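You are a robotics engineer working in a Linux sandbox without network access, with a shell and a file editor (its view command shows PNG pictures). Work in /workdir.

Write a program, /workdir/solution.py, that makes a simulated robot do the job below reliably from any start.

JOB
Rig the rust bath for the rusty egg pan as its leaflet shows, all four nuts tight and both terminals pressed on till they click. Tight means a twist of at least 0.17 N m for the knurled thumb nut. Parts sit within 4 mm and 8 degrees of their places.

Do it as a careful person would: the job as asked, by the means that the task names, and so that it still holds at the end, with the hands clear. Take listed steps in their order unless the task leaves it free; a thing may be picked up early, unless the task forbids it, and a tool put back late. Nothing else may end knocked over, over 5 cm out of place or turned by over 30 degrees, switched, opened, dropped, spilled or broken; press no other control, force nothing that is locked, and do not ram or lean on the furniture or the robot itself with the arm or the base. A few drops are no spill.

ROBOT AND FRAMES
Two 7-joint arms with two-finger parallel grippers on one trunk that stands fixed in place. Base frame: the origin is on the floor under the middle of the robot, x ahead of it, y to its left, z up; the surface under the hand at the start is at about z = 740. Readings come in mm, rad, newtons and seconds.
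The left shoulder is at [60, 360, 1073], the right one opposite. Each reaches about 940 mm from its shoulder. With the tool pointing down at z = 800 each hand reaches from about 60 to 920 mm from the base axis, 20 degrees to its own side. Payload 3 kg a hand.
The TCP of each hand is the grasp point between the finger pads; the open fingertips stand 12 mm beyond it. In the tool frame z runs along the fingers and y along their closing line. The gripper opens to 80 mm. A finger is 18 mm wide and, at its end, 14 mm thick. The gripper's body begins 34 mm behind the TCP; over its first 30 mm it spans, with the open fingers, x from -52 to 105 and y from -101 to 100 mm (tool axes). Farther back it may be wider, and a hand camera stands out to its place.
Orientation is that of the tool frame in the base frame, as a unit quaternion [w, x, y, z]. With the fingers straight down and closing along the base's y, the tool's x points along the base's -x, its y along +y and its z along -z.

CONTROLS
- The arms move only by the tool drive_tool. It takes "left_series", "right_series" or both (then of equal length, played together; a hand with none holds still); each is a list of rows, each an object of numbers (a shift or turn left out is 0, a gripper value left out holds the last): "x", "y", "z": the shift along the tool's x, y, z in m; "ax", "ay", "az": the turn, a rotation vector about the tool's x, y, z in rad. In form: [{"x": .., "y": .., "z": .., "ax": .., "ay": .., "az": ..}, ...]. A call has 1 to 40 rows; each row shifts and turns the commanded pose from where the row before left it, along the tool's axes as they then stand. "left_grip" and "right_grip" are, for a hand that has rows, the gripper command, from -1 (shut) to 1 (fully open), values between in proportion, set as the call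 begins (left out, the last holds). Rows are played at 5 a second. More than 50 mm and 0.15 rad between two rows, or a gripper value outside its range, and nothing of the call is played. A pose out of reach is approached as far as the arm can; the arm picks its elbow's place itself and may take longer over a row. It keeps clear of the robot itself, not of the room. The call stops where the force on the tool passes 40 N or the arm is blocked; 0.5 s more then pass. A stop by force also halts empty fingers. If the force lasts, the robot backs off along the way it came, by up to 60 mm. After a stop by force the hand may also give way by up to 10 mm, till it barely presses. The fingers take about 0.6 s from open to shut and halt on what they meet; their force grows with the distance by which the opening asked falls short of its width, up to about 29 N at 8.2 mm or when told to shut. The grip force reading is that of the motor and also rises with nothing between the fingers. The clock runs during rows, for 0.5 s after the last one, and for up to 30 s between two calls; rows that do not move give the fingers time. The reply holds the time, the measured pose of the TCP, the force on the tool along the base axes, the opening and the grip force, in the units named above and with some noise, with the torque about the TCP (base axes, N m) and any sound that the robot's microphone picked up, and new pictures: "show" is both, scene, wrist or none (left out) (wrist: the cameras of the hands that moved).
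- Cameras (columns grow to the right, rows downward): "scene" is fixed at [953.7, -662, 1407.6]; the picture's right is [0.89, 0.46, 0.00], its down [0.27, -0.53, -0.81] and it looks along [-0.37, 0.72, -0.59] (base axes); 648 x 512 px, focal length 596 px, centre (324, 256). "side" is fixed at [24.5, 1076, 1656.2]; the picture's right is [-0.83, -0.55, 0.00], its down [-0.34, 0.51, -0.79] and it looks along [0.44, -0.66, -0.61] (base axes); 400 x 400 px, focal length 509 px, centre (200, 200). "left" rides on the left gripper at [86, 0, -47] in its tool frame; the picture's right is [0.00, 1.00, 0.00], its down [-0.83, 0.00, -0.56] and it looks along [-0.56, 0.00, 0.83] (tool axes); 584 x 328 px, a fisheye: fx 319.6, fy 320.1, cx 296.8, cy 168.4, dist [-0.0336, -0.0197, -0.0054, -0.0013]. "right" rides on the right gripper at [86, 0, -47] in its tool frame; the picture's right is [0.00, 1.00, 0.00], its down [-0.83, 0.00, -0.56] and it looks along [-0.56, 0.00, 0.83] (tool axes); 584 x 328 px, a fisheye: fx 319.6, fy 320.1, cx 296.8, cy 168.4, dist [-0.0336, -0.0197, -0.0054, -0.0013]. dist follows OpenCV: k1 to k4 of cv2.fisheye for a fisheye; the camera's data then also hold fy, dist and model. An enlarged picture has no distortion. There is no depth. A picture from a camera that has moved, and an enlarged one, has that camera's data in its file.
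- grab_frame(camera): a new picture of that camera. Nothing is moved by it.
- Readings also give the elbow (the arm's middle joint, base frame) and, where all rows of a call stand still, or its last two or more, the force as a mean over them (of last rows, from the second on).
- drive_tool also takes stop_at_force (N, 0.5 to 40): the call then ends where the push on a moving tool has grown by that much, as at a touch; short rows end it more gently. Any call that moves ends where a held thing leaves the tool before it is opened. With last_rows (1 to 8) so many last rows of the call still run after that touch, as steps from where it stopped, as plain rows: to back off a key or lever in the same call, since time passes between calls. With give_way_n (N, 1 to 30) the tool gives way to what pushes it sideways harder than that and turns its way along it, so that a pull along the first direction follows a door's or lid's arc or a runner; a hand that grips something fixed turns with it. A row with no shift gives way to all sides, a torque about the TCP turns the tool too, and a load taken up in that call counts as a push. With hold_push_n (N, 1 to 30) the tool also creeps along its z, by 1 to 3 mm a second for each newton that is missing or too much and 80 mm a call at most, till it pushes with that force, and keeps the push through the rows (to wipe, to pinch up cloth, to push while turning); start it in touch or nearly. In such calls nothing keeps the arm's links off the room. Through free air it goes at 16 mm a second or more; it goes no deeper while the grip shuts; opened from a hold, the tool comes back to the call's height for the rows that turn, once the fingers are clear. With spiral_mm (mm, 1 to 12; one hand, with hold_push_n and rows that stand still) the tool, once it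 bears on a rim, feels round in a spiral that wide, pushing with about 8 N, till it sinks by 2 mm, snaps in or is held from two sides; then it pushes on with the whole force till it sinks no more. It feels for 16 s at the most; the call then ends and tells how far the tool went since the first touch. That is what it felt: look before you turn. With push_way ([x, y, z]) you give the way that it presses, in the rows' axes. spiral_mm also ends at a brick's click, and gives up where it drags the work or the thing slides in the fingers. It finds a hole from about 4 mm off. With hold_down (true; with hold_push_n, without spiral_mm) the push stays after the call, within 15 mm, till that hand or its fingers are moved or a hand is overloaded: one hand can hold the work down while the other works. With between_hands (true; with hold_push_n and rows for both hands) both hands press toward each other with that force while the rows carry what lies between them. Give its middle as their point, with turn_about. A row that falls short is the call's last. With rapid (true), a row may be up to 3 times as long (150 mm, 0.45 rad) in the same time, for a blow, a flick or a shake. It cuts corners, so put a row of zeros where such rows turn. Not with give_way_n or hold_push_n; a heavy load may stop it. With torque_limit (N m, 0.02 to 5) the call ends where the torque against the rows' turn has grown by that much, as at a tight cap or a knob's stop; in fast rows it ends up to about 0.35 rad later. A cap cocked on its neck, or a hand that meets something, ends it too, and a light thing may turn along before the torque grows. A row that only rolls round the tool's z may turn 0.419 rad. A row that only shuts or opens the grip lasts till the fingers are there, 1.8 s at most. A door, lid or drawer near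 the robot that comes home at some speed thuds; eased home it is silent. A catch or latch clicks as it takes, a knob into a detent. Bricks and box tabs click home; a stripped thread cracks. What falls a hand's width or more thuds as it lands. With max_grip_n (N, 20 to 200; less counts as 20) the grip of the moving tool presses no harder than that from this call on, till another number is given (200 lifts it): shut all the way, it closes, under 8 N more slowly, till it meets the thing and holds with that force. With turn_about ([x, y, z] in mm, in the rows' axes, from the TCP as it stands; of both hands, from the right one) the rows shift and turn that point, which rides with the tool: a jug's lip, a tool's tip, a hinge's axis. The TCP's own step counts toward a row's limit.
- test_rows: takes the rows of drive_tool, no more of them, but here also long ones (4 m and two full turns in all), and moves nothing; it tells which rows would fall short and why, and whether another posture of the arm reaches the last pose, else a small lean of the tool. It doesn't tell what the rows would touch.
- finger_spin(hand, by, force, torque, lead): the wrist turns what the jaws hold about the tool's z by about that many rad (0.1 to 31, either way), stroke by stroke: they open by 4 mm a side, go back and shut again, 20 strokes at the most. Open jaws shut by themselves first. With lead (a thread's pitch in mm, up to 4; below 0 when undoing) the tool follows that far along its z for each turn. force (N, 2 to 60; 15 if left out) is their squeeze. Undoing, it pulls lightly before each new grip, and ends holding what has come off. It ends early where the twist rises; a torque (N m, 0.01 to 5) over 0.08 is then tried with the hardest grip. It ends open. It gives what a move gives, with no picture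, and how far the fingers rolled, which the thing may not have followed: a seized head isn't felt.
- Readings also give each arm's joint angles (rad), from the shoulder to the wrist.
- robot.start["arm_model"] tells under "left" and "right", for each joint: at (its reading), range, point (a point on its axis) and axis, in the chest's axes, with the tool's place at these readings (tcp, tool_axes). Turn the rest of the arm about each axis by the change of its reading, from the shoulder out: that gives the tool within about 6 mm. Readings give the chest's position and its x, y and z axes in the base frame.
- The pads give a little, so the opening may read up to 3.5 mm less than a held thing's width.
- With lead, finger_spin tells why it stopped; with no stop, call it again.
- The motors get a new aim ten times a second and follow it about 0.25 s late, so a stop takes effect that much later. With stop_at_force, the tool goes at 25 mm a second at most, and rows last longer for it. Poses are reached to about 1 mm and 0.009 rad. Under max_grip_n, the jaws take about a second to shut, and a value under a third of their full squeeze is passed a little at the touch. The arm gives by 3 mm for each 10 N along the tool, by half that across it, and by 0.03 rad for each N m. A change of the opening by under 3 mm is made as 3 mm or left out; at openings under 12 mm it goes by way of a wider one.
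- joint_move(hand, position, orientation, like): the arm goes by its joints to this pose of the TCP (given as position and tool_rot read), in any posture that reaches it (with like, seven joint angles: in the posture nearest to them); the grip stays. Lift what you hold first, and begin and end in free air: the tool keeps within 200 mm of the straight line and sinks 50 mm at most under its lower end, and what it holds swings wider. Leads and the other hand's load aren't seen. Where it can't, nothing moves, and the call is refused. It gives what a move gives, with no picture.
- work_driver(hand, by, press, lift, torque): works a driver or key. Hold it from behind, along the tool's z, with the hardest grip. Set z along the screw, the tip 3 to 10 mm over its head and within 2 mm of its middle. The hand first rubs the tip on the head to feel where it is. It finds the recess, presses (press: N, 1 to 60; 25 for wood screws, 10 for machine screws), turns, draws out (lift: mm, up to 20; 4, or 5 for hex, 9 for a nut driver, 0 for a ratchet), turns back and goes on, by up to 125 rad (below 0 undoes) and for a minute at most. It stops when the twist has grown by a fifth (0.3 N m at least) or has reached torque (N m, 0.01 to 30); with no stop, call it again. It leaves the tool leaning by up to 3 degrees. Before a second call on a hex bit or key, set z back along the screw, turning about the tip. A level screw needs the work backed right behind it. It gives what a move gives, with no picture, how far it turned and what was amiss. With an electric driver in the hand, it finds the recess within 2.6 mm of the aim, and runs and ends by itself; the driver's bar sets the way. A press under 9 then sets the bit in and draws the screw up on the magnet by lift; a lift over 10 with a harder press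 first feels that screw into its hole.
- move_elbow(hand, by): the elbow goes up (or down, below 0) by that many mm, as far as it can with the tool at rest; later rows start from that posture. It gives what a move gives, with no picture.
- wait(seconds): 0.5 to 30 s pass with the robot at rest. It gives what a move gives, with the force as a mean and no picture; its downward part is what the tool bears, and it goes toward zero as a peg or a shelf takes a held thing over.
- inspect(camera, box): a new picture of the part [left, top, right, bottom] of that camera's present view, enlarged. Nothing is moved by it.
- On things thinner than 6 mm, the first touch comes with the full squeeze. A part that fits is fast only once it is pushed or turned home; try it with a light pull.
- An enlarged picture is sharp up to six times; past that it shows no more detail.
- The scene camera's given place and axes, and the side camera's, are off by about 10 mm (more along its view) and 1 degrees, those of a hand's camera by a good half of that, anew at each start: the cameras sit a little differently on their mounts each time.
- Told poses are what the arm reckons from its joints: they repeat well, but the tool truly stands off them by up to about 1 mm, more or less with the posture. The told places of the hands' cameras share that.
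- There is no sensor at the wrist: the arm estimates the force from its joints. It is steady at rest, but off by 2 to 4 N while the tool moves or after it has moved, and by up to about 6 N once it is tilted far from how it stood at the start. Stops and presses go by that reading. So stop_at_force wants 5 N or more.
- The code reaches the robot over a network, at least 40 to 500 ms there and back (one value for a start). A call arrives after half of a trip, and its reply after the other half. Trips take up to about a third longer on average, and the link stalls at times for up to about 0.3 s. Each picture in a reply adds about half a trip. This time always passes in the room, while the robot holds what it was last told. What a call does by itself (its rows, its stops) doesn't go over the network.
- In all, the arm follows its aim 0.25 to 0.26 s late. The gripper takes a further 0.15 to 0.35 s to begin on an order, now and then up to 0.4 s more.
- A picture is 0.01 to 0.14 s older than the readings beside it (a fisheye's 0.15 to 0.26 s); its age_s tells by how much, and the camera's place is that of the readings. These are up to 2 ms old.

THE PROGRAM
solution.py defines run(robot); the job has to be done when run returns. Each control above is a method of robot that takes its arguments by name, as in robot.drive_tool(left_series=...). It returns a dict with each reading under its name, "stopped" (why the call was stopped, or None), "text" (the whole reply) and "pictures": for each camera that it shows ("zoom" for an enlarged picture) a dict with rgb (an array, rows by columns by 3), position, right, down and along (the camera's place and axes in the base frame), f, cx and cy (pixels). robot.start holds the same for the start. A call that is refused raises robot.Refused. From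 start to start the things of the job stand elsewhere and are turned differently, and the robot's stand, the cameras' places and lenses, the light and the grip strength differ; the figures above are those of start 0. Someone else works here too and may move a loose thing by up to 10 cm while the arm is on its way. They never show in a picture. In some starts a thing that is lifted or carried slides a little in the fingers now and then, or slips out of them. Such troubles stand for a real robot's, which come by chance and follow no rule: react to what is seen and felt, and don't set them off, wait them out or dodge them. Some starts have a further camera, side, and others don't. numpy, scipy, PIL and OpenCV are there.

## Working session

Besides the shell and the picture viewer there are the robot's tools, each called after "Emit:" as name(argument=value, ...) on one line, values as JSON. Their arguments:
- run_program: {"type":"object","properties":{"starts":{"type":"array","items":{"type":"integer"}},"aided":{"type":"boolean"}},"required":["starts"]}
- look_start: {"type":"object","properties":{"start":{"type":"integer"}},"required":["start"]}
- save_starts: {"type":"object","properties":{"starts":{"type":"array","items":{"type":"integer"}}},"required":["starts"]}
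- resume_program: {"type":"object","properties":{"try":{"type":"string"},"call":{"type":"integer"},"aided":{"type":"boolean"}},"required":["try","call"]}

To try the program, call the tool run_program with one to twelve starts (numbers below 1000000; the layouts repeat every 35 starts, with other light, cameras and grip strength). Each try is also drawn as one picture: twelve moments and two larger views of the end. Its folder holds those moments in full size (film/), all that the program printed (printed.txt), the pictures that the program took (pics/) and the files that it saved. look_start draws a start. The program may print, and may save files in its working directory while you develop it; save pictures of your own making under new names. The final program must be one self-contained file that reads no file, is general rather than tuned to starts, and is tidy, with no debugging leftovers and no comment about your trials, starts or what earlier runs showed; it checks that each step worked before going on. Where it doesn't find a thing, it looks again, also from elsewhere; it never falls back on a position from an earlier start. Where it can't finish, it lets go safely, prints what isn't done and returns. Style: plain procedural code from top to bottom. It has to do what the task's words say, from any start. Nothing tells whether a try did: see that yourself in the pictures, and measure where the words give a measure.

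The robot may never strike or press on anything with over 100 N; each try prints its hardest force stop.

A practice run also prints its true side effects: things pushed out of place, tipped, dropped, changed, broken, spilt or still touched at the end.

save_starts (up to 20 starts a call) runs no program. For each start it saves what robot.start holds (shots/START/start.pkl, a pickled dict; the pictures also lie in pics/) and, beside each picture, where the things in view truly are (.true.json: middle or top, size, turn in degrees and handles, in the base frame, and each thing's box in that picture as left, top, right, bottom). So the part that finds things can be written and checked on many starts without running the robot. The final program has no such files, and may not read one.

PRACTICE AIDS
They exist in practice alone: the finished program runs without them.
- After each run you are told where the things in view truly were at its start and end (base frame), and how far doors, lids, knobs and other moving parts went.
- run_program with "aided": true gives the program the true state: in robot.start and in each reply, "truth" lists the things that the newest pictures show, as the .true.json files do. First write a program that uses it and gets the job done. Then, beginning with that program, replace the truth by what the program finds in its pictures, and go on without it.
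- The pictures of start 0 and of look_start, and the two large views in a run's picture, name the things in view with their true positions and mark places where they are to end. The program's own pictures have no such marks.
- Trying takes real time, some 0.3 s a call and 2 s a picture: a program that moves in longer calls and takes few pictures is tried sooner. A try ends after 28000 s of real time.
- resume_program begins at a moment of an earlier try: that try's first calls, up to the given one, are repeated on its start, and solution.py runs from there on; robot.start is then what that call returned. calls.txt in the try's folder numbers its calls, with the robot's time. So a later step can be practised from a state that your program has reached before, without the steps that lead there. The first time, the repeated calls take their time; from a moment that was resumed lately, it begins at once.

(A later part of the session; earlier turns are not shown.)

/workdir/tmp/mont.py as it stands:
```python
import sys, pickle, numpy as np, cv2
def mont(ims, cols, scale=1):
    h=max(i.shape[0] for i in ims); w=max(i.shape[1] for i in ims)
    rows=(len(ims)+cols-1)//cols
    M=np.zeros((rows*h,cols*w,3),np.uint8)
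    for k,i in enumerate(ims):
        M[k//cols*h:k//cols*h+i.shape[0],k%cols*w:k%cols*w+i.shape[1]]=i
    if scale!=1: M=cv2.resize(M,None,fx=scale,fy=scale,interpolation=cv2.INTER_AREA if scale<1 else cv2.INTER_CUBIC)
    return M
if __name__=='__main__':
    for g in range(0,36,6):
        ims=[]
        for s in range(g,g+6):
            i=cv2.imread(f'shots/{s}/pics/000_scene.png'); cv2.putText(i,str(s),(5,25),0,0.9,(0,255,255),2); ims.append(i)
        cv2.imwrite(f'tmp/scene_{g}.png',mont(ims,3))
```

View /workdir/tmp/scene_0.png

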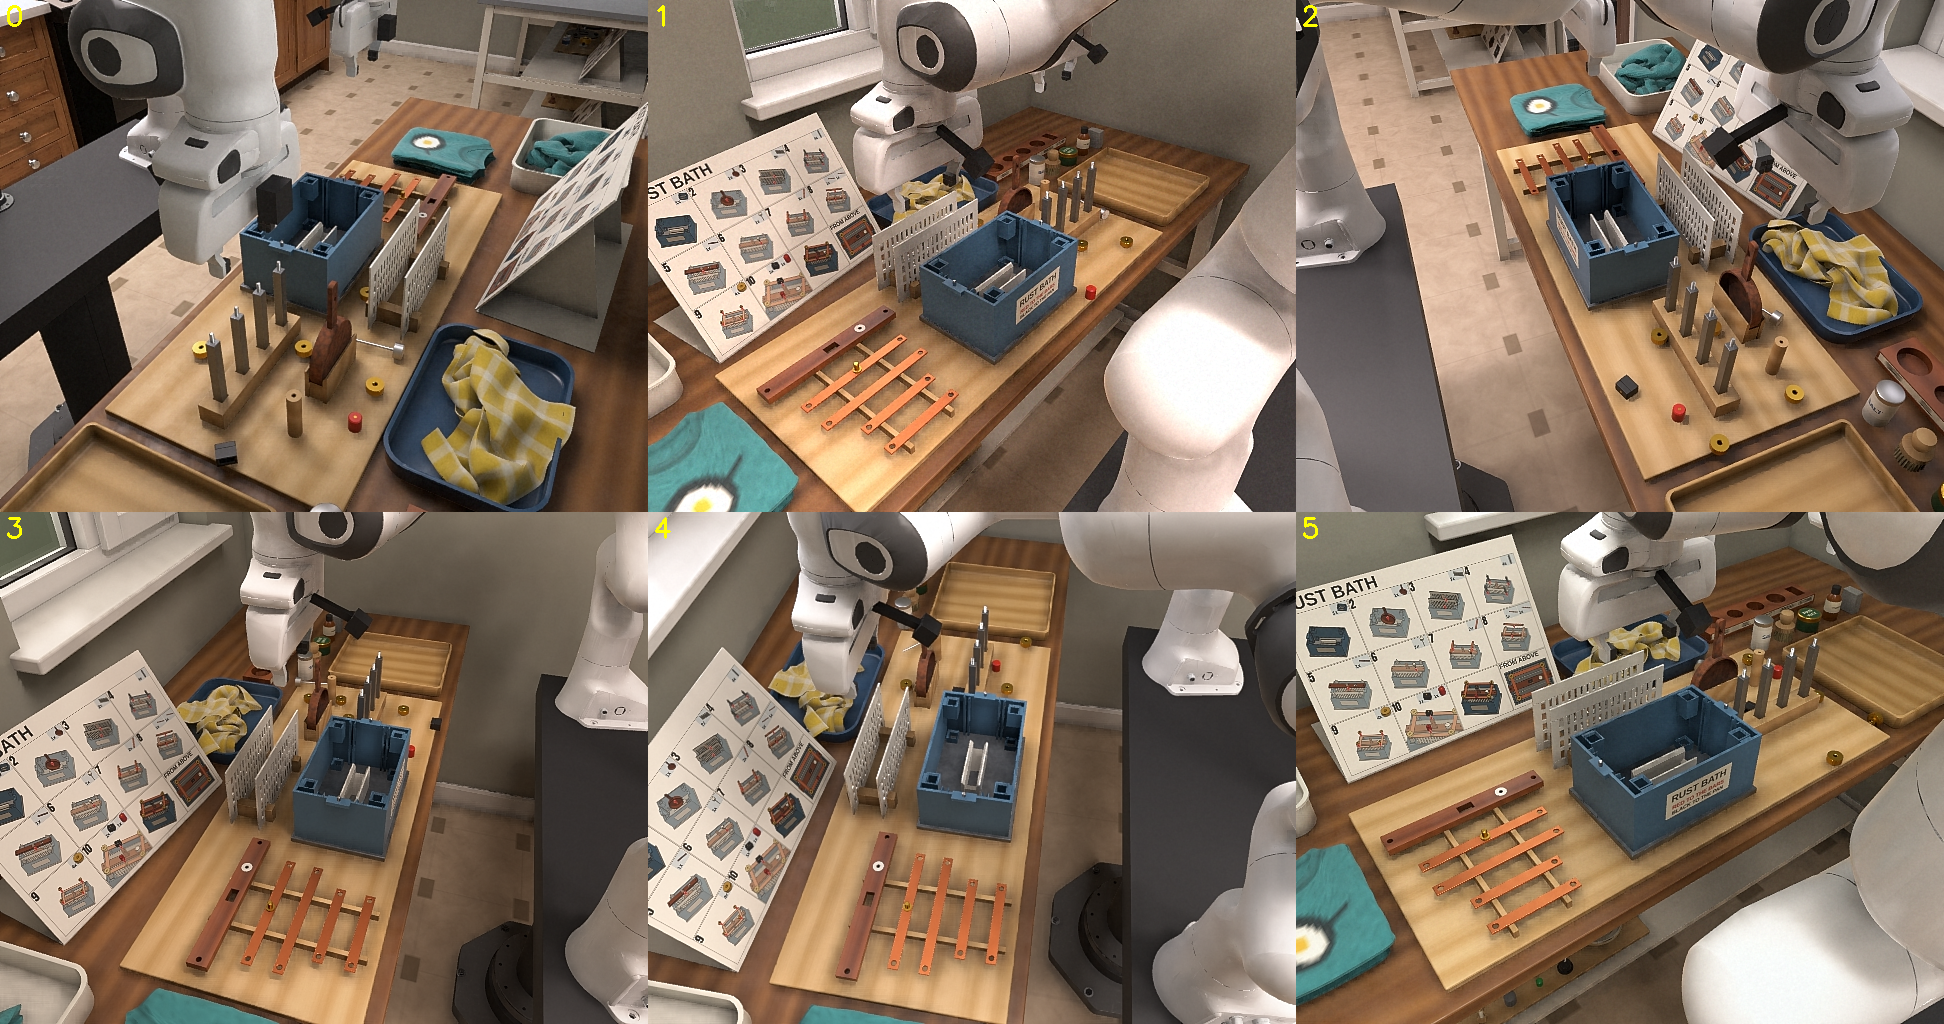

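```bash
cd /workdir; cat > lib0.py <<'E'
import numpy as np, cv2, math
from scipy.spatial.transform import Rotation as Rot

S = {}
def note(r):
    S.update({k: v for k, v in r.items() if k != 'pictures'})
    return r
def pose(hand):
    q = S[hand + '_tool_rot']
    return np.array(S[hand + '_position'], float), Rot.from_quat([q[1], q[2], q[3], q[0]]).as_matrix()
def down(yaw=0.0, pitch=0.0):
    """tool down; yaw about base z (deg); pitch>0 tips the fingers forward"""
    return Rot.from_euler('z', yaw, degrees=True).as_matrix() @ Rot.from_euler('y', -pitch, degrees=True).as_matrix() @ np.diag([-1.0, 1.0, -1.0])
def rows_to(p0, R0, p1, R1, step=40.0, turn=0.13):
    rv = Rot.from_matrix(R0.T @ R1).as_rotvec()
    n = max(1, int(math.ceil(max(np.linalg.norm(p1 - p0) / step, np.linalg.norm(rv) / turn))))
    rows = []
    R = R0
    for i in range(n):
        d = R.T @ (p1 - p0) / n / 1000
        rows.append(dict(x=d[0], y=d[1], z=d[2], ax=rv[0] / n, ay=rv[1] / n, az=rv[2] / n))
        R = R @ Rot.from_rotvec(rv / n).as_matrix()
    return [{k: float(v) for k, v in r.items()} for r in rows]
def move(robot, hand, p=None, R=None, step=40.0, **kw):
    p0, R0 = pose(hand)
    p = p0 if p is None else np.array(p, float)
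    R = R0 if R is None else R
    rows = rows_to(p0, R0, p, R, step)
    if 'grip' in kw: kw[hand + '_grip'] = kw.pop('grip')
    r = note(robot.drive_tool(**{hand + '_series': rows}, **kw))
    p1, R1 = pose(hand)
    print('move', hand, np.round(p, 1), '->', p1, 'rot err', np.round(Rot.from_matrix(R.T @ R1).as_rotvec(), 3), r['stopped'], 'F', S[hand + '_ft_force'], 't', S['time_s'])
    return r
E
cat lib0.py > solution.py; cat >> solution.py <<'E'
def run(robot):
    note(robot.start)
    # start 2: tank centre about (540,105)
    move(robot,'right',[583,-224,1100],down())
    r=move(robot,'left',[700,230,1000],down(0,15),show='wrist')
    print(r['text'])
    r=robot.grab_frame(camera='left'); print(r['text'], r.keys())
    for b in ([146,0,438,164],[146,164,438,328],[0,80,292,244],[292,80,584,244]):
        r=robot.inspect(camera='left',box=b)
        print(r['text'],{k:(v.shape if k=='rgb' else v) for k,v in r['pictures']['zoom'].items()})
    r=robot.inspect(camera='scene',box=[350,30,520,200])
E
```

```text
(no output)
```

Emit:
run_program(starts=[2])

```text
start 2: the program ran to its end; ended at 3 s after 8 calls; force stops 0; side effects: none; picture: runs/003_start2/film.png
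truly, at the start (base frame, mm): plastic screen middle [658.0, 105.0, 814.0], turned -90.0 degrees; plastic screen middle [713.0, 105.0, 814.0], turned -90.0 degrees; steel anode middle [545.0, -80.0, 825.0], turned -90.0 degrees; steel anode middle [545.0, -135.0, 825.0], turned -90.0 degrees; steel anode middle [545.0, -190.0, 825.0], turned -90.0 degrees; steel anode middle [545.0, -245.0, 825.0], turned -90.0 degrees; rusty egg pan middle [650.0, -120.0, 840.0], turned -90.0 degrees; wooden bridge middle [637.0, 380.0, 772.0], turned -90.0 degrees; short copper link middle [430.0, 380.0, 767.0], turned -90.0 degrees; short copper link middle [478.0, 380.0, 767.0], turned -90.0 degrees; long copper link middle [526.0, 380.0, 767.0], turned -90.0 degrees; copper terminal link middle [574.0, 380.0, 775.0], turned -90.0 degrees; stem thermometer middle [696.0, -120.0, 764.0], turned 23.0 degrees; knurled thumb nut middle [651.0, -284.0, 760.0], turned 114.0 degrees; knurled thumb nut middle [511.0, -113.0, 760.0], turned 2.0 degrees; knurled thumb nut middle [601.0, -130.0, 760.0], turned -31.0 degrees
truly, at the end (base frame, mm): plastic screen middle [658.0, 105.0, 814.0], turned -90.0 degrees; plastic screen middle [713.0, 105.0, 814.0], turned -90.0 degrees; steel anode middle [545.0, -80.0, 825.0], turned -90.0 degrees; steel anode middle [545.0, -135.0, 825.0], turned -90.0 degrees; steel anode middle [545.0, -190.0, 825.0], turned -90.0 degrees; steel anode middle [545.0, -245.0, 825.0], turned -90.0 degrees; rusty egg pan middle [650.0, -120.0, 840.0], turned -90.0 degrees; wooden bridge middle [637.0, 380.0, 772.0], turned -90.0 degrees; short copper link middle [430.0, 380.0, 767.0], turned -90.0 degrees; short copper link middle [478.0, 380.0, 767.0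], turned -90.0 degrees; long copper link middle [526.0, 380.0, 767.0], turned -90.0 degrees; copper terminal link middle [574.0, 380.0, 775.0], turned -90.0 degrees; stem thermometer middle [696.0, -120.0, 764.0], turned 23.0 degrees; knurled thumb nut middle [651.0, -284.0, 760.0], turned 114.0 degrees; knurled thumb nut middle [511.0, -113.0, 760.0], turned 2.0 degrees; knurled thumb nut middle [601.0, -130.0, 760.0], turned -31.0 degrees
move right [ 583. -224. 1100.] -> [ 583.  -224.3 1099.5] rot err [0. 0. 0.] None F [-0.5, -1.2, 0.0] t 0.9
move left [ 700.  230. 1000.] -> [ 699.3  229.2 1000.5] rot err [-0.004  0.005  0.003] None F [-1.2, -1.4, -0.7] t 2.7
time_s: 2.7
left_position: [699.3, 229.2, 1000.5]
left_tool_rot: [0.128, 0.001, 0.992, 0.002]
left_ft_force: [-1.2, -1.4, -0.7]
left_wrist_torque: [0.08, -0.21, 0.04]
left_gripper_width: 80.0
left_finger_force: 0.1
left_joint angles: [0.108, 0.278, 0.106, 1.97, -0.138, 0.649, 0.304]
left_elbow: [223.1, 333.8, 1355.1]
right_position: [582.6, -224.5, 1100.1]
right_tool_rot: [0.001, 0.0, 1.0, 0.0]
right_ft_force: [-0.5, -1.6, 1.2]
right_wrist_torque: [0.0, -0.12, 0.0]
right_gripper_width: 80.0
right_finger_force: 0.1
right_joint angles: [0.168, -0.044, 0.086, 2.046, 0.003, 1.14, 0.251]
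right_elbow: [126.1, -342.1, 1392.1]
left joints allow a turn about the tool's z of: [4.363, -1.92]
chest position: [-0.3, 0.0, 1072.8]
chest axes: [[1.0, 0.0, 0.0003], [0.0, 1.0, 0.0001], [-0.0003, -0.0001, 1.0]]
taken dict_keys(['stopped', 'text', 'taken', 'pictures'])
1.61 times; it has an f, cx and cy of its own {'position': array([ 605.6,  229.1, 1023.3]), 'right': array([0.001 , 1.    , 0.0032]), 'down': array([ 0.6567, -0.003 ,  0.7542]), 'along': array([ 0.7542,  0.0014, -0.6567]), 'f': 514.8, 'cx': 303.7, 'cy': 464.8, 'age_s': 0.226, 'rgb': (584, 584, 3)}
1.64 times; it has an f, cx and cy of its own {'position': array([ 605.5,  229. , 1023.4]), 'right': array([0.0011, 1.    , 0.0031]), 'down': array([ 0.6561, -0.003 ,  0.7547]), 'along': array([ 0.7547,  0.0013, -0.6561]), 'f': 522.7, 'cx': 303.6, 'cy': 135.2, 'age_s': 0.226, 'rgb': (584, 584, 3)}
1.13 times; it has an f, cx and cy of its own {'position': array([ 605.5,  229. , 1023.4]), 'right': array([0.0011, 1.    , 0.0031]), 'down': array([ 0.656 , -0.003 ,  0.7548]), 'along': array([ 0.7548,  0.0013, -0.656 ]), 'f': 361.5, 'cx': 589.3, 'cy': 306.1, 'age_s': 0.226, 'rgb': (584, 584, 3)}
1.21 times; it has an f, cx and cy of its own {'position': array([ 605.5,  229.1, 1023.4]), 'right': array([0.001 , 1.    , 0.0031]), 'down': array([ 0.6558, -0.0029,  0.755 ]), 'along': array([ 0.755 ,  0.0013, -0.6558]), 'f': 388.1, 'cx': 5.9, 'cy': 306.1, 'age_s': 0.203, 'rgb': (584, 584, 3)}
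```

```bash
cd /workdir; ls -R runs | head -60; cat runs/003_start2/calls.txt; python3 - <<'E'
import sys; sys.path.insert(0,'tmp')
from mont import mont
import cv2,glob
fs=sorted(glob.glob('runs/003_start2/pics/*.png')); print(fs)
cv2.imwrite('tmp/a.png',mont([cv2.imread(f)[::-1,::-1] for f in fs if '000' not in f],3))
E
```

```text
runs:
003_start2

runs/003_start2:
calls.txt
film
film.png
pics
printed.txt
solution.py

runs/003_start2/film:
00_0s.png
01_0s.png
02_0s.png
03_0s.png
04_0s.png
05_0s.png
06_3s.png
07_3s.png
08_3s.png
09_3s.png
10_3s.png
11_3s.png

runs/003_start2/pics:
000_left.json
000_left.png
000_right.json
000_right.png
000_scene.json
000_scene.png
000_side.json
000_side.png
002_left.json
002_left.png
003_left.json
003_left.png
004_zoom.json
004_zoom.png
005_zoom.json
005_zoom.png
006_zoom.json
006_zoom.png
007_zoom.json
007_zoom.png
008_zoom.json
008_zoom.png
1 0.9 s drive_tool
2 2.7 s drive_tool
3 2.8 s grab_frame
4 2.9 s inspect
5 3.0 s inspect
6 3.1 s inspect
7 3.2 s inspect
8 3.3 s inspect
['runs/003_start2/pics/000_left.png', 'runs/003_start2/pics/000_right.png', 'runs/003_start2/pics/000_scene.png', 'runs/003_start2/pics/000_side.png', 'runs/003_start2/pics/002_left.png', 'runs/003_start2/pics/003_left.png', 'runs/003_start2/pics/004_zoom.png', 'runs/003_start2/pics/005_zoom.png', 'runs/003_start2/pics/006_zoom.png', 'runs/003_start2/pics/007_zoom.png', 'runs/003_start2/pics/008_zoom.png']
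```

View /workdir/tmp/a.png

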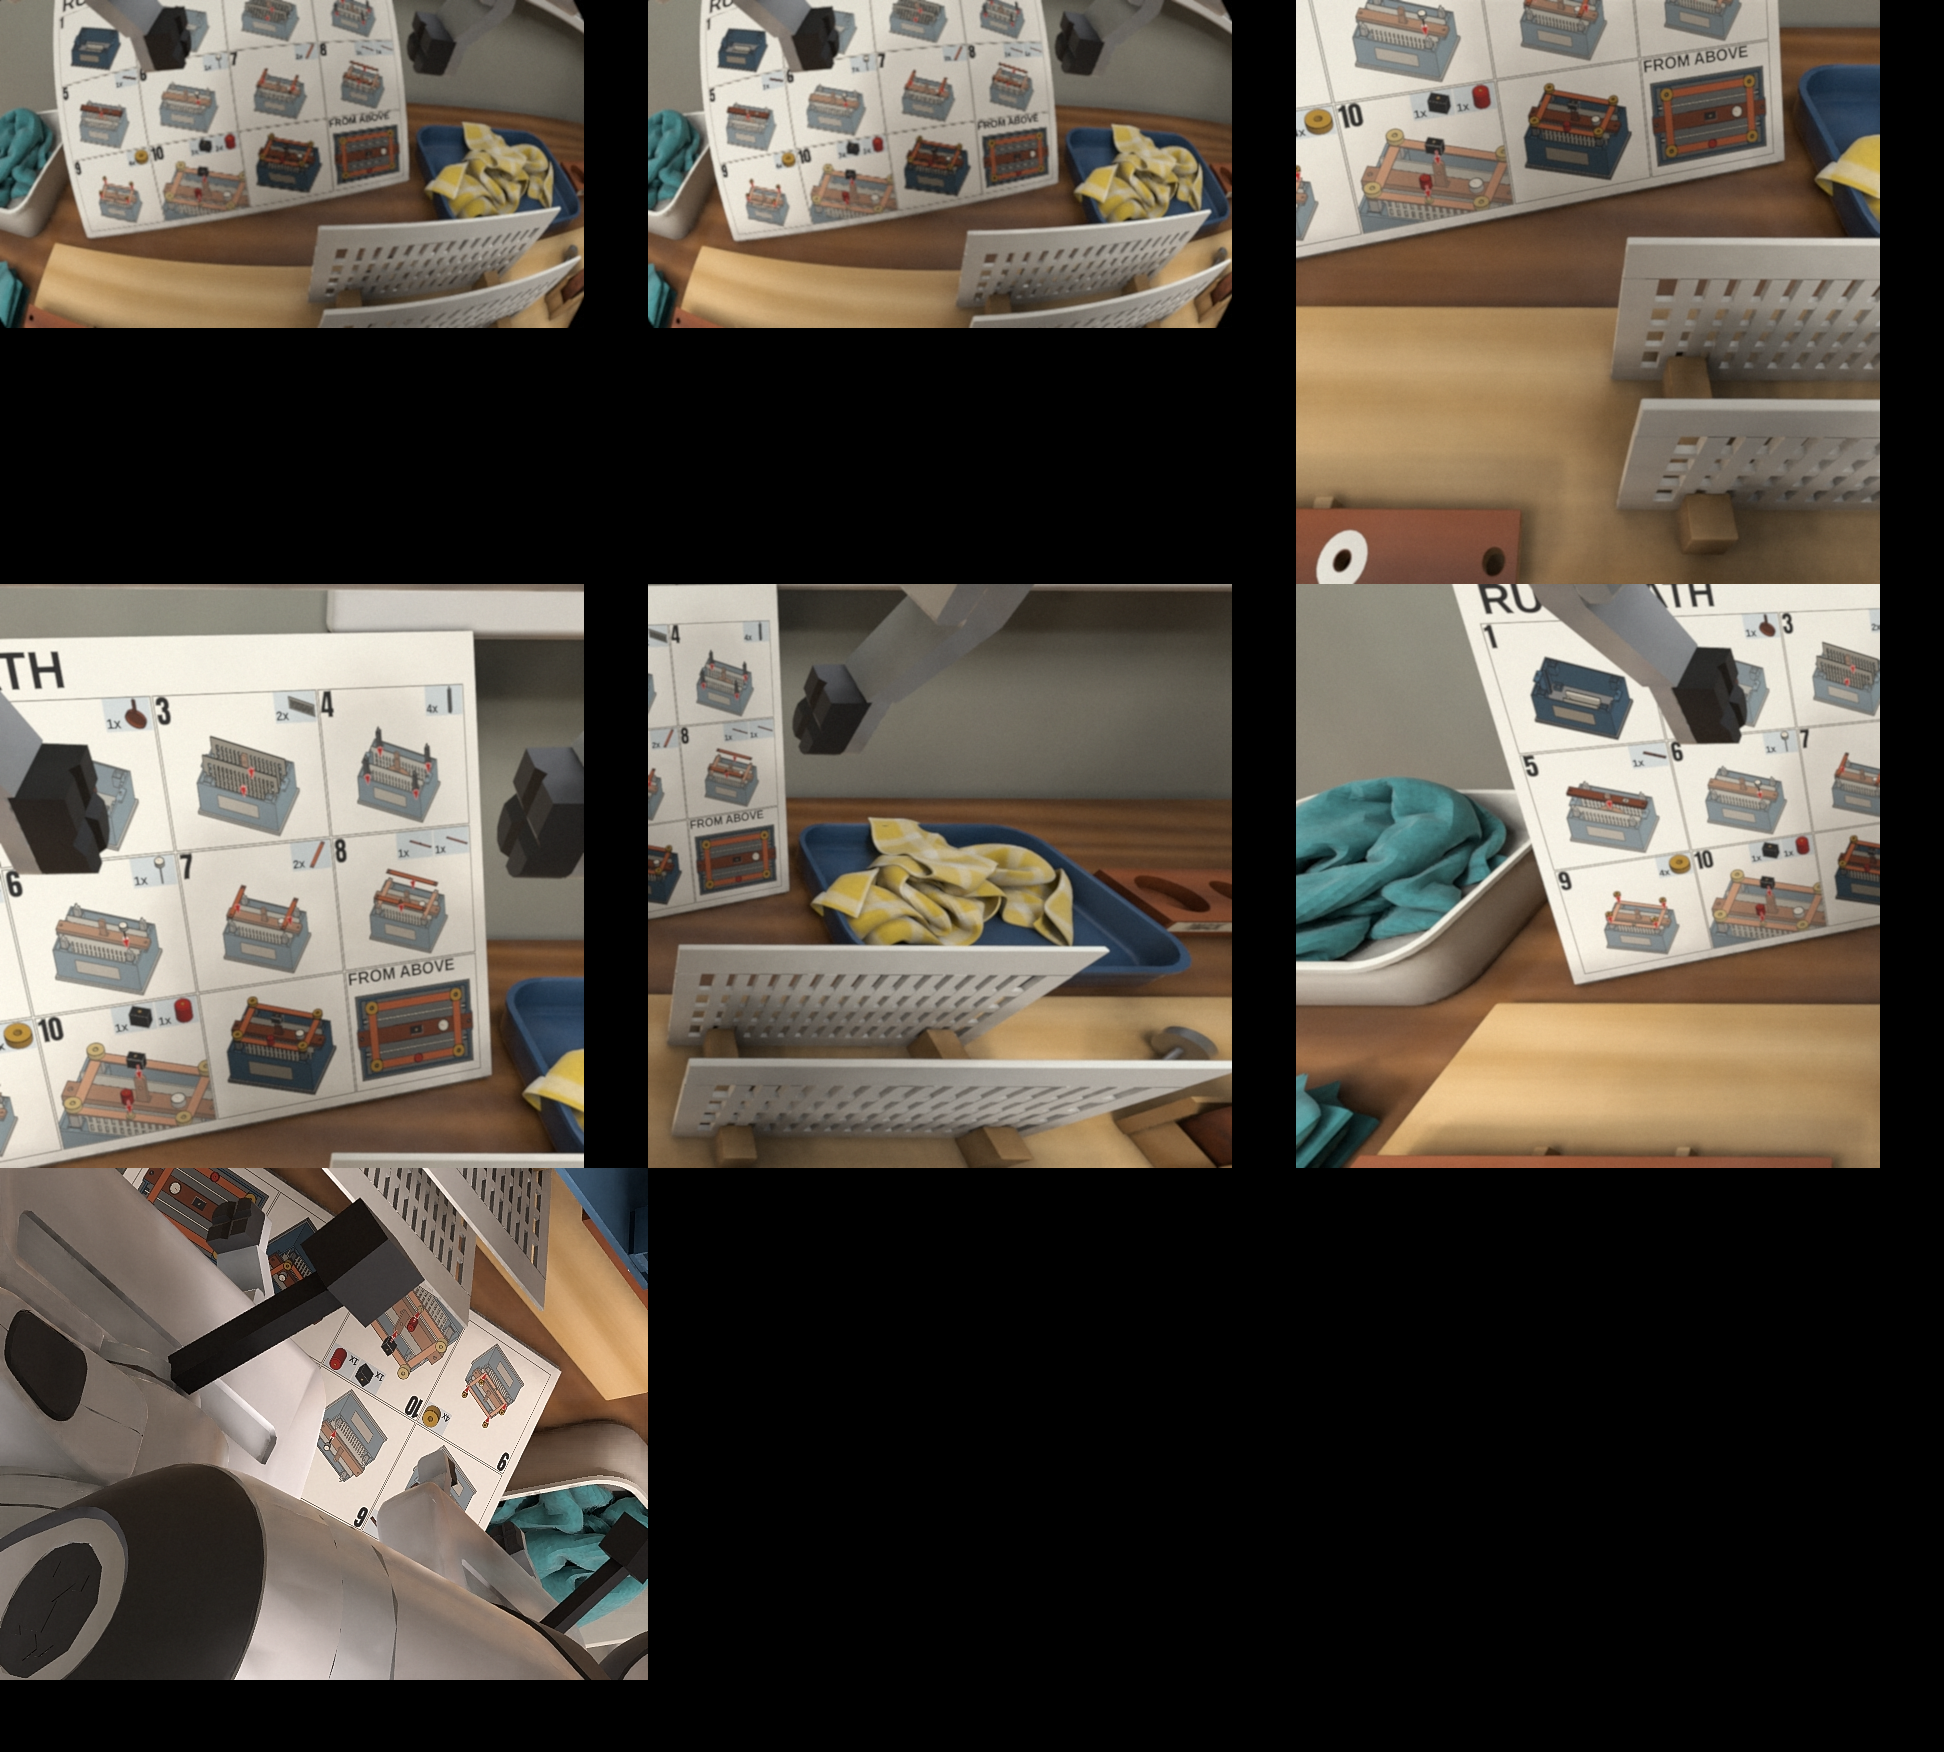

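```bash
cd /workdir; cat >> lib0.py <<'E'
def project(c, P):
    d = np.asarray(P, float) - c['position']
    x, y, z = d @ c['right'], d @ c['down'], d @ c['along']
    if 'dist' in c:
        r = np.hypot(x, y) + 1e-9
        t = np.arctan2(r, z); k = c['dist']
        td = t * (1 + k[0]*t**2 + k[1]*t**4 + k[2]*t**6 + k[3]*t**8)
        return np.stack([c['cx'] + c['f'] * td * x / r, c['cy'] + c['fy'] * td * y / r], -1)
    return np.stack([c['cx'] + c['f'] * x / z, c['cy'] + c['f'] * y / z], -1)
def zoom_at(robot, cam, c, P, half):
    u, v = project(c, P)
    h = half * c['f'] / np.linalg.norm(np.asarray(P) - c['position'])
    H, W = c['rgb'].shape[:2]
    box = [int(max(0, u - h)), int(max(0, v - h)), int(min(W, u + h)), int(min(H, v + h))]
    r = robot.inspect(camera=cam, box=box)
    print('zoom', box, r['text'])
    return r['pictures']['zoom']
E
cat lib0.py > solution.py; cat >> solution.py <<'E'
def run(robot):
    note(robot.start)
    move(robot,'right',[583,-224,1100],down())
    r=move(robot,'left',[700,230,1000],down(0,15),show='wrist')
    # boxes in the picture (unrotated)
    def z(u,v,h):
        u=584-u; v=328-v
        robot.inspect(camera='left',box=[int(u-h),int(v-h),int(u+h),int(v+h)])
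    for u,v in ((205,182),(290,165),(366,150),(118,195),(105,112),(187,98),(277,87),(360,77),(275,25),(352,22),(95,42)):
        z(u,min(max(v,40),288),40)
E
```

```text
(no output)
```

Emit:
run_program(starts=[2])

```text
start 2: the program ran to its end; ended at 4 s after 13 calls; force stops 0; side effects: none; picture: runs/004_start2/film.png
truly, at the start (base frame, mm): plastic screen middle [658.0, 105.0, 814.0], turned -90.0 degrees; plastic screen middle [713.0, 105.0, 814.0], turned -90.0 degrees; steel anode middle [545.0, -80.0, 825.0], turned -90.0 degrees; steel anode middle [545.0, -135.0, 825.0], turned -90.0 degrees; steel anode middle [545.0, -190.0, 825.0], turned -90.0 degrees; steel anode middle [545.0, -245.0, 825.0], turned -90.0 degrees; rusty egg pan middle [650.0, -120.0, 840.0], turned -90.0 degrees; wooden bridge middle [637.0, 380.0, 772.0], turned -90.0 degrees; short copper link middle [430.0, 380.0, 767.0], turned -90.0 degrees; short copper link middle [478.0, 380.0, 767.0], turned -90.0 degrees; long copper link middle [526.0, 380.0, 767.0], turned -90.0 degrees; copper terminal link middle [574.0, 380.0, 775.0], turned -90.0 degrees; stem thermometer middle [696.0, -120.0, 764.0], turned 23.0 degrees; knurled thumb nut middle [651.0, -284.0, 760.0], turned 114.0 degrees; knurled thumb nut middle [511.0, -113.0, 760.0], turned 2.0 degrees; knurled thumb nut middle [601.0, -130.0, 760.0], turned -31.0 degrees
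truly, at the end (base frame, mm): plastic screen middle [658.0, 105.0, 814.0], turned -90.0 degrees; plastic screen middle [713.0, 105.0, 814.0], turned -90.0 degrees; steel anode middle [545.0, -80.0, 825.0], turned -90.0 degrees; steel anode middle [545.0, -135.0, 825.0], turned -90.0 degrees; steel anode middle [545.0, -190.0, 825.0], turned -90.0 degrees; steel anode middle [545.0, -245.0, 825.0], turned -90.0 degrees; rusty egg pan middle [650.0, -120.0, 840.0], turned -90.0 degrees; wooden bridge middle [637.0, 380.0, 772.0], turned -90.0 degrees; short copper link middle [430.0, 380.0, 767.0], turned -90.0 degrees; short copper link middle [478.0, 380.0, 767.0], turned -90.0 degrees; long copper link middle [526.0, 380.0, 767.0], turned -90.0 degrees; copper terminal link middle [574.0, 380.0, 775.0], turned -90.0 degrees; stem thermometer middle [696.0, -120.0, 764.0], turned 23.0 degrees; knurled thumb nut middle [651.0, -284.0, 760.0], turned 114.0 degrees; knurled thumb nut middle [511.0, -113.0, 760.0], turned 2.0 degrees; knurled thumb nut middle [601.0, -130.0, 760.0], turned -31.0 degrees
move right [ 583. -224. 1100.] -> [ 583.  -224.3 1099.3] rot err [0. 0. 0.] None F [-0.4, -1.2, -0.1] t 0.9
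move left [ 700.  230. 1000.] -> [ 699.5  229.6 1000.3] rot err [-0.002  0.003  0.002] None F [-1.0, -1.4, -0.6] t 2.7
```

```bash
cd /workdir; cat > tmp/zm.py <<'E'
import sys; sys.path.insert(0,'/workdir/tmp')
from mont import mont
import cv2,glob,os
# usage: zm.py run pattern cols scale [rot] [ids]
run=sys.argv[1]
if run=='last': run=sorted(glob.glob('/workdir/runs/*'))[-1]
else: run=glob.glob('/workdir/runs/'+run+'*')[0]
fs=sorted(glob.glob(run+'/pics/'+sys.argv[2]+'.png'))
if len(sys.argv)>6:
    ids=[int(i) for i in sys.argv[6].split(',')]
    fs=[f for f in fs if int(os.path.basename(f).split('_')[0]) in ids]
ims=[]
for f in fs:
    i=cv2.imread(f)
    if len(sys.argv)>5 and sys.argv[5]=='1': i=i[::-1,::-1].copy()
    cv2.putText(i,os.path.basename(f)[:-4],(5,20),0,0.6,(0,255,0),2); ims.append(i)
cv2.imwrite('/workdir/tmp/a.png',mont(ims,int(sys.argv[3]),float(sys.argv[4])))
print(len(fs))
E
python3 tmp/zm.py last '*zoom' 4 0.8 1
```

```text
11
```

View /workdir/tmp/a.png

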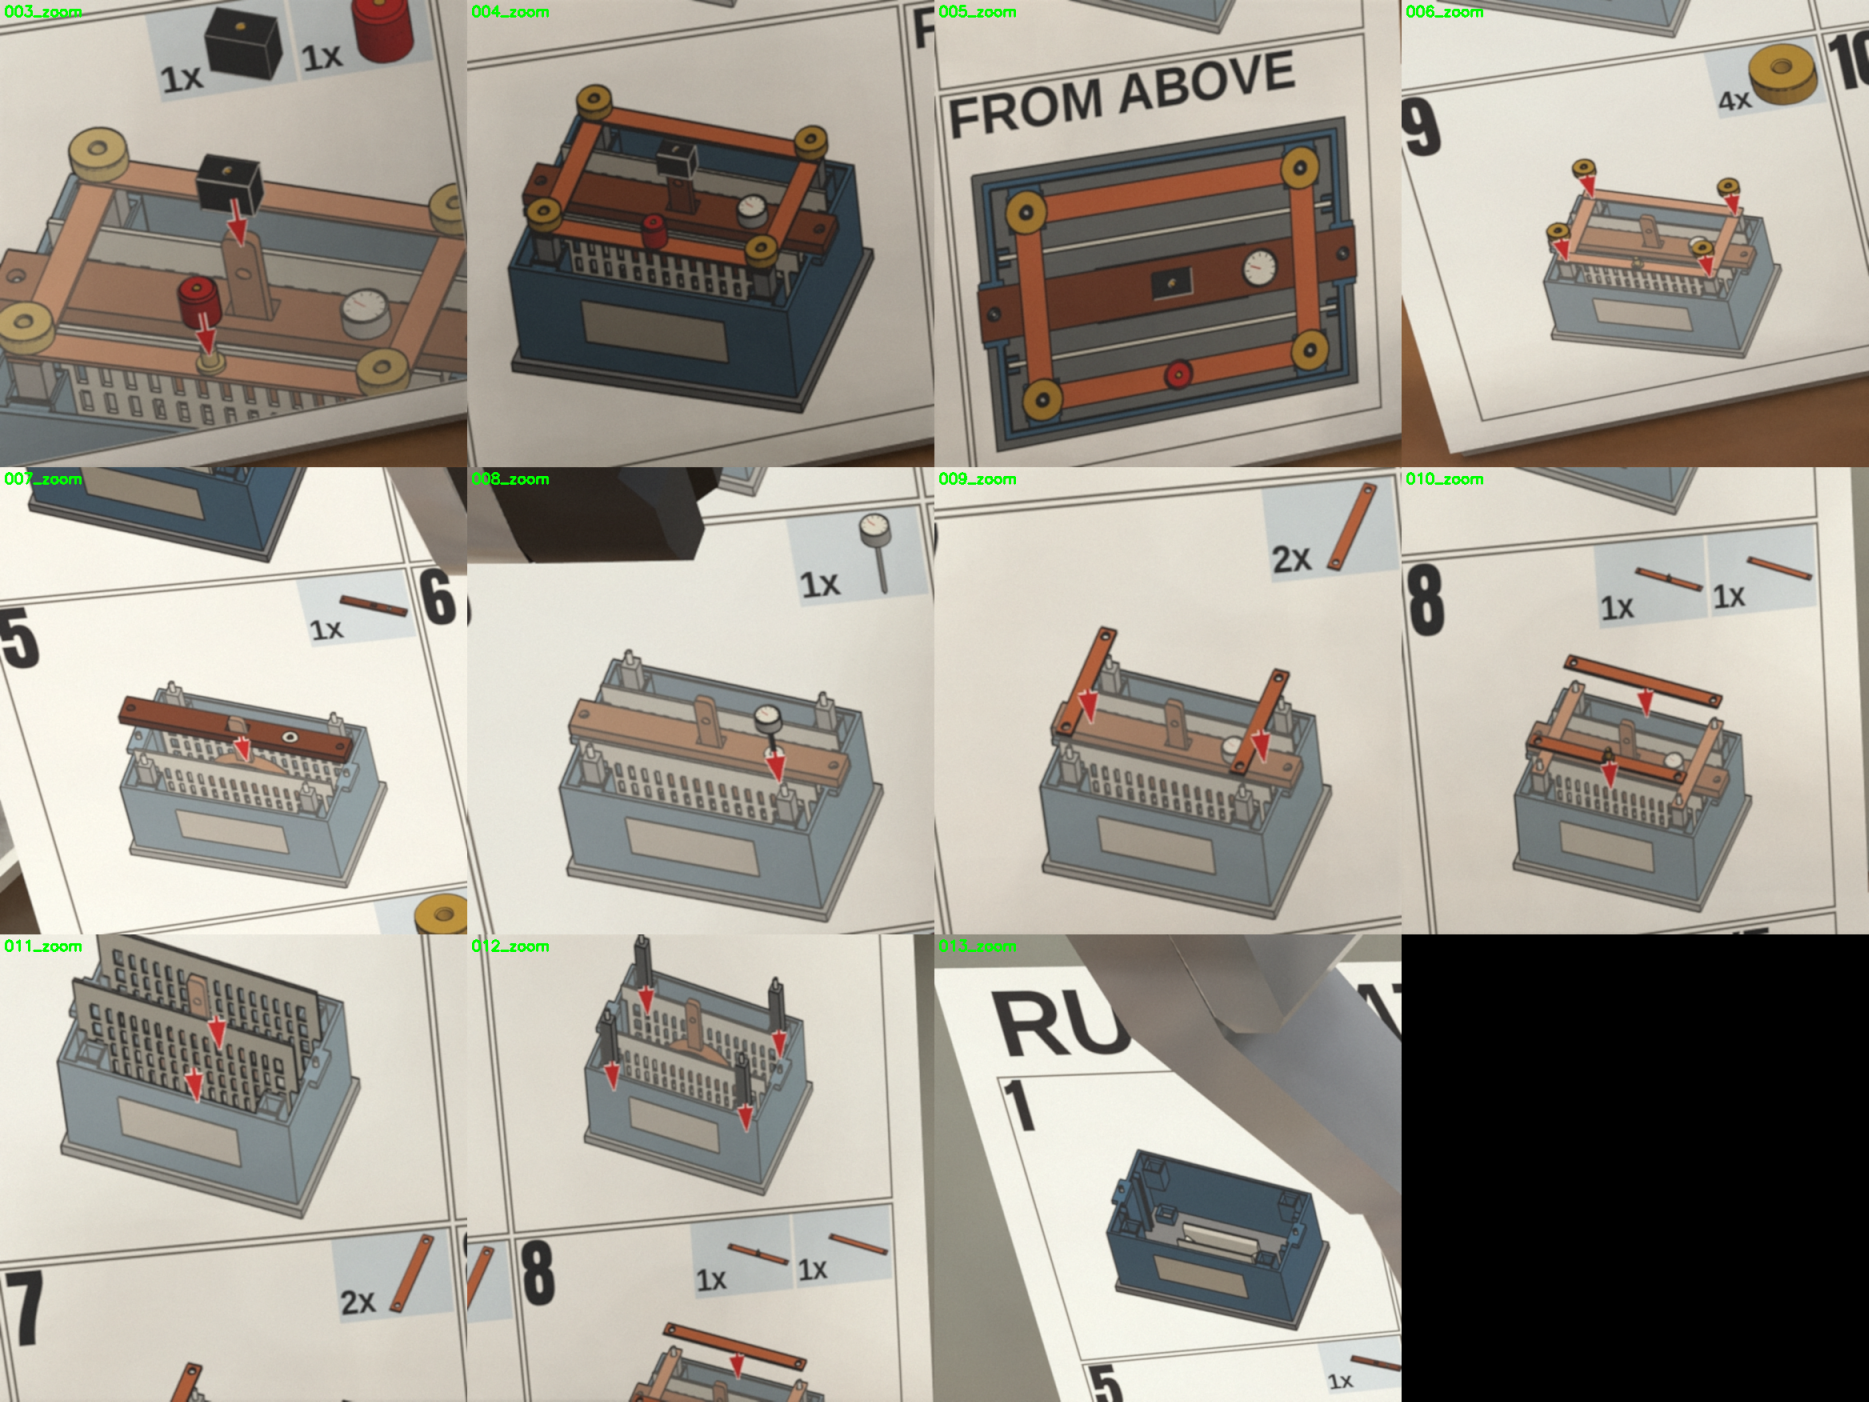

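```bash
cd /workdir; python3 - <<'E'
import json,glob,pickle
for s in range(37):
    T={}
    for f in glob.glob(f'/workdir/shots/{s}/pics/*.true.json'):
        for t in json.load(open(f))['things']:
            T[(t['name'],tuple(t['centre']))]=t
    pan=[k[1] for k in T if 'pan' in k[0]]
    br=[(k[1],T[k]['yaw']) for k in T if 'bridge' in k[0]]
    ox,oy=br[0][0][0]-97,br[0][0][1]-275
    print(s,len(T),'org',ox,oy,br[0][1],'pan',[(p[0]-ox,p[1]-oy,p[2]) for p in pan],'|',' '.join(f"{k[0][:3]}({k[1][0]-ox:.0f},{k[1][1]-oy:.0f},{k[1][2]:.0f} y{T[k]['yaw']:.0f} t{T[k]['tilt']})" for k in sorted(T) if 'nut' in k[0] or 'therm' in k[0]), set(k[0] for k in T)-{'plastic screen','steel anode','rusty egg pan','wooden bridge','short copper link','long copper link','copper terminal link','stem thermometer','knurled thumb nut'})
E
python3 - <<'E'
import sys; sys.path.insert(0,'/workdir/tmp')
from mont import mont
import cv2
ims=[]
for s in range(0,36):
    i=cv2.imread(f'/workdir/shots/{s}/pics/000_right.png')[::-1,::-1][60:].copy(); cv2.putText(i,str(s),(5,25),0,0.9,(0,255,255),2); ims.append(i)
cv2.imwrite('/workdir/tmp/a.png',mont(ims[:18],3))
E
```

```text
0 16 org 590.0 105.0 -90.0 pan [(110.0, -225.0, 840.0)] | knu(-84,-274,760 y155 t0) knu(89,-41,760 y8 t0) knu(178,-224,760 y79 t0) ste(150,-148,764 y96 t90) set()
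1 16 org 490.0 155.0 -90.0 pan [(110.0, -225.0, 840.0)] | knu(-44,-250,760 y76 t0) knu(67,-205,760 y157 t0) knu(176,-179,760 y169 t0) ste(17,-396,764 y-105 t90) set()
2 16 org 540.0 105.0 -90.0 pan [(110.0, -225.0, 840.0)] | knu(-29,-218,760 y2 t0) knu(61,-235,760 y-31 t0) knu(111,-389,760 y114 t0) ste(156,-225,764 y23 t90) set()
3 16 org 540.0 155.0 -90.0 pan [(110.0, -225.0, 840.0)] | knu(-63,-340,760 y90 t0) knu(51,-269,760 y-40 t0) knu(88,-340,760 y89 t0) ste(179,-395,764 y99 t90) set()
4 16 org 490.0 55.0 -90.0 pan [(110.0, -225.0, 840.0)] | knu(-85,-415,760 y73 t0) knu(-61,-254,760 y-156 t0) knu(46,-158,760 y-104 t0) ste(163,-360,764 y-43 t90) set()
5 16 org 540.0 155.0 -90.0 pan [(110.0, -225.0, 840.0)] | knu(-134,-281,760 y-29 t0) knu(-97,-433,752 y0 t90) knu(3,-390,760 y-51 t0) ste(181,-253,764 y41 t90) set()
6 16 org 490.0 155.0 -90.0 pan [(110.0, -225.0, 840.0)] | knu(-132,-213,760 y50 t0) knu(-45,-413,760 y-51 t0) knu(53,-338,760 y180 t0) ste(51,-433,780 y22 t180) set()
7 16 org 490.0 155.0 -90.0 pan [(110.0, -225.0, 840.0)] | knu(-156,52,751 y-148 t28) knu(62,-293,760 y-81 t0) knu(185,-162,760 y6 t0) ste(-102,-406,764 y-153 t90) set()
8 16 org 540.0 5.0 -90.0 pan [(110.0, -225.0, 840.0)] | knu(-64,-377,760 y95 t0) knu(-27,-332,760 y-93 t0) knu(196,-184,760 y56 t0) ste(-91,-247,764 y-128 t90) set()
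9 16 org 490.0 105.0 -90.0 pan [(110.0, -225.0, 840.0)] | knu(-115,-405,760 y-177 t0) knu(-82,-254,760 y-9 t0) knu(-77,-172,760 y38 t0) ste(141,-142,764 y134 t90) set()
10 16 org 590.0 55.0 -90.0 pan [(110.0, -225.0, 840.0)] | knu(-159,-283,752 y-93 t90) knu(55,-205,760 y-79 t0) knu(65,-324,760 y167 t0) ste(12,-385,764 y98 t90) set()
11 16 org 590.0 55.0 -90.0 pan [(110.0, -225.0, 840.0)] | knu(31,-397,760 y-100 t0) knu(57,-216,760 y-109 t0) knu(171,-303,760 y1 t0) ste(87,-139,764 y-23 t90) set()
12 16 org 540.0 155.0 -90.0 pan [(110.0, -225.0, 840.0)] | knu(-158,-267,752 y0 t90) knu(-40,-397,760 y-6 t0) knu(-35,-161,760 y-80 t0) ste(151,-296,764 y110 t90) set()
13 16 org 540.0 5.0 -90.0 pan [(110.0, -225.0, 840.0)] | knu(-62,-295,760 y-111 t0) knu(69,-155,760 y-65 t0) knu(75,-378,760 y-96 t0) ste(77,-295,764 y-5 t90) set()
14 16 org 490.0 55.0 -90.0 pan [(110.0, -225.0, 840.0)] | knu(-102,-202,760 y-109 t0) knu(47,-175,760 y75 t0) knu(67,-339,760 y75 t0) ste(157,-228,764 y175 t90) set()
15 16 org 490.0 155.0 -90.0 pan [(110.0, -225.0, 840.0)] | knu(-136,-397,760 y81 t0) knu(39,-395,760 y-146 t0) knu(185,-171,760 y47 t0) ste(150,-406,764 y90 t90) set()
16 16 org 540.0 105.0 -90.0 pan [(110.0, -225.0, 840.0)] | knu(-156,-117,751 y0 t33) knu(-118,-416,760 y-114 t0) knu(34,-393,760 y87 t0) ste(-122,-350,764 y169 t90) set()
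17 16 org 590.0 55.0 -90.0 pan [(110.0, -225.0, 840.0)] | knu(-160,-120,752 y-9 t90) knu(-55,-221,760 y-105 t0) knu(71,-215,760 y156 t0) ste(-67,-325,764 y75 t90) set()
18 16 org 490.0 55.0 -90.0 pan [(110.0, -225.0, 840.0)] | knu(-43,-350,760 y-65 t0) knu(53,-239,760 y101 t0) knu(67,-434,752 y4 t90) ste(193,-348,764 y-14 t90) set()
19 16 org 390.0 55.0 -90.0 pan [(110.0, -225.0, 840.0)] | knu(-28,-367,760 y-85 t0) knu(47,-322,760 y-115 t0) knu(195,-153,760 y-92 t0) ste(54,-183,764 y1 t90) set()
20 16 org 490.0 55.0 -90.0 pan [(110.0, -225.0, 840.0)] | knu(-144,-114,760 y12 t0) knu(44,-299,760 y-130 t0) knu(102,-308,760 y17 t0) ste(193,-375,764 y18 t90) set()
21 16 org 540.0 105.0 -90.0 pan [(110.0, -225.0, 840.0)] | knu(-64,-306,760 y-110 t0) knu(52,-284,760 y109 t0) knu(173,-177,760 y-23 t0) ste(72,-343,764 y29 t90) set()
22 16 org 540.0 155.0 -90.0 pan [(110.0, -225.0, 840.0)] | knu(-36,-417,760 y136 t0) knu(77,-402,760 y15 t0) knu(150,-335,760 y37 t0) ste(-35,-194,764 y-17 t90) set()
23 16 org 540.0 105.0 -90.0 pan [(110.0, -225.0, 840.0)] | knu(-159,-352,752 y-87 t90) knu(-82,-415,760 y-120 t0) knu(139,-383,760 y-127 t0) ste(173,-176,764 y151 t90) set()
24 16 org 490.0 5.0 -90.0 pan [(110.0, -225.0, 840.0)] | knu(-156,-69,752 y169 t55) knu(-94,-404,760 y-169 t0) knu(-55,-222,760 y-150 t0) ste(177,-190,764 y10 t90) set()
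25 16 org 490.0 105.0 -90.0 pan [(110.0, -225.0, 840.0)] | knu(-28,-267,760 y-102 t0) knu(-1,-398,760 y39 t0) knu(94,-140,760 y119 t0) ste(-71,-262,764 y-76 t90) set()
26 16 org 490.0 55.0 -90.0 pan [(110.0, -225.0, 840.0)] | knu(-91,-303,760 y0 t0) knu(18,-392,760 y-159 t0) knu(41,-279,760 y20 t0) ste(179,-302,764 y166 t90) set()
27 16 org 490.0 55.0 -90.0 pan [(110.0, -225.0, 840.0)] | knu(-115,-239,760 y146 t0) knu(-67,-331,760 y115 t0) knu(55,-416,760 y-80 t0) ste(165,-183,764 y-16 t90) set()
28 16 org 490.0 105.0 -90.0 pan [(110.0, -225.0, 840.0)] | knu(-157,-243,752 y92 t90) knu(-55,-349,760 y-25 t0) knu(-33,-205,760 y-59 t0) ste(-22,-405,764 y69 t90) set()
29 16 org 590.0 55.0 -90.0 pan [(110.0, -225.0, 840.0)] | knu(-63,159,760 y10 t0) knu(49,-272,760 y-115 t0) knu(90,-408,760 y-104 t0) ste(135,-370,764 y-54 t90) set()
30 16 org 590.0 205.0 -90.0 pan [(110.0, -225.0, 840.0)] | knu(-80,-155,760 y74 t0) knu(69,-286,760 y159 t0) knu(150,-222,760 y86 t0) ste(153,-290,764 y35 t90) set()
31 16 org 490.0 55.0 -90.0 pan [(110.0, -225.0, 840.0)] | knu(14,-409,760 y-42 t0) knu(84,-144,760 y114 t0) knu(90,-65,760 y-1 t0) ste(68,-347,764 y28 t90) set()
32 16 org 540.0 105.0 -90.0 pan [(110.0, -225.0, 840.0)] | knu(-116,-247,760 y28 t0) knu(30,-398,760 y150 t0) knu(43,-264,760 y-34 t0) ste(-29,-384,764 y-151 t90) set()
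33 16 org 540.0 205.0 -90.0 pan [(110.0, -225.0, 840.0)] | knu(-142,-12,760 y-105 t0) knu(48,-161,760 y-178 t0) knu(166,-277,760 y-167 t0) ste(24,-392,764 y117 t90) set()
34 16 org 590.0 55.0 -90.0 pan [(110.0, -225.0, 840.0)] | knu(-34,-335,760 y-113 t0) knu(45,-186,760 y75 t0) knu(194,-188,760 y5 t0) ste(155,-320,764 y-136 t90) set()
35 16 org 590.0 105.0 -90.0 pan [(110.0, -225.0, 840.0)] | knu(-84,-274,760 y155 t0) knu(89,-41,760 y8 t0) knu(178,-224,760 y79 t0) ste(150,-148,764 y96 t90) set()
36 16 org 490.0 155.0 -90.0 pan [(110.0, -225.0, 840.0)] | knu(-44,-250,760 y76 t0) knu(67,-205,760 y157 t0) knu(176,-179,760 y169 t0) ste(17,-396,764 y-105 t90) set()
```

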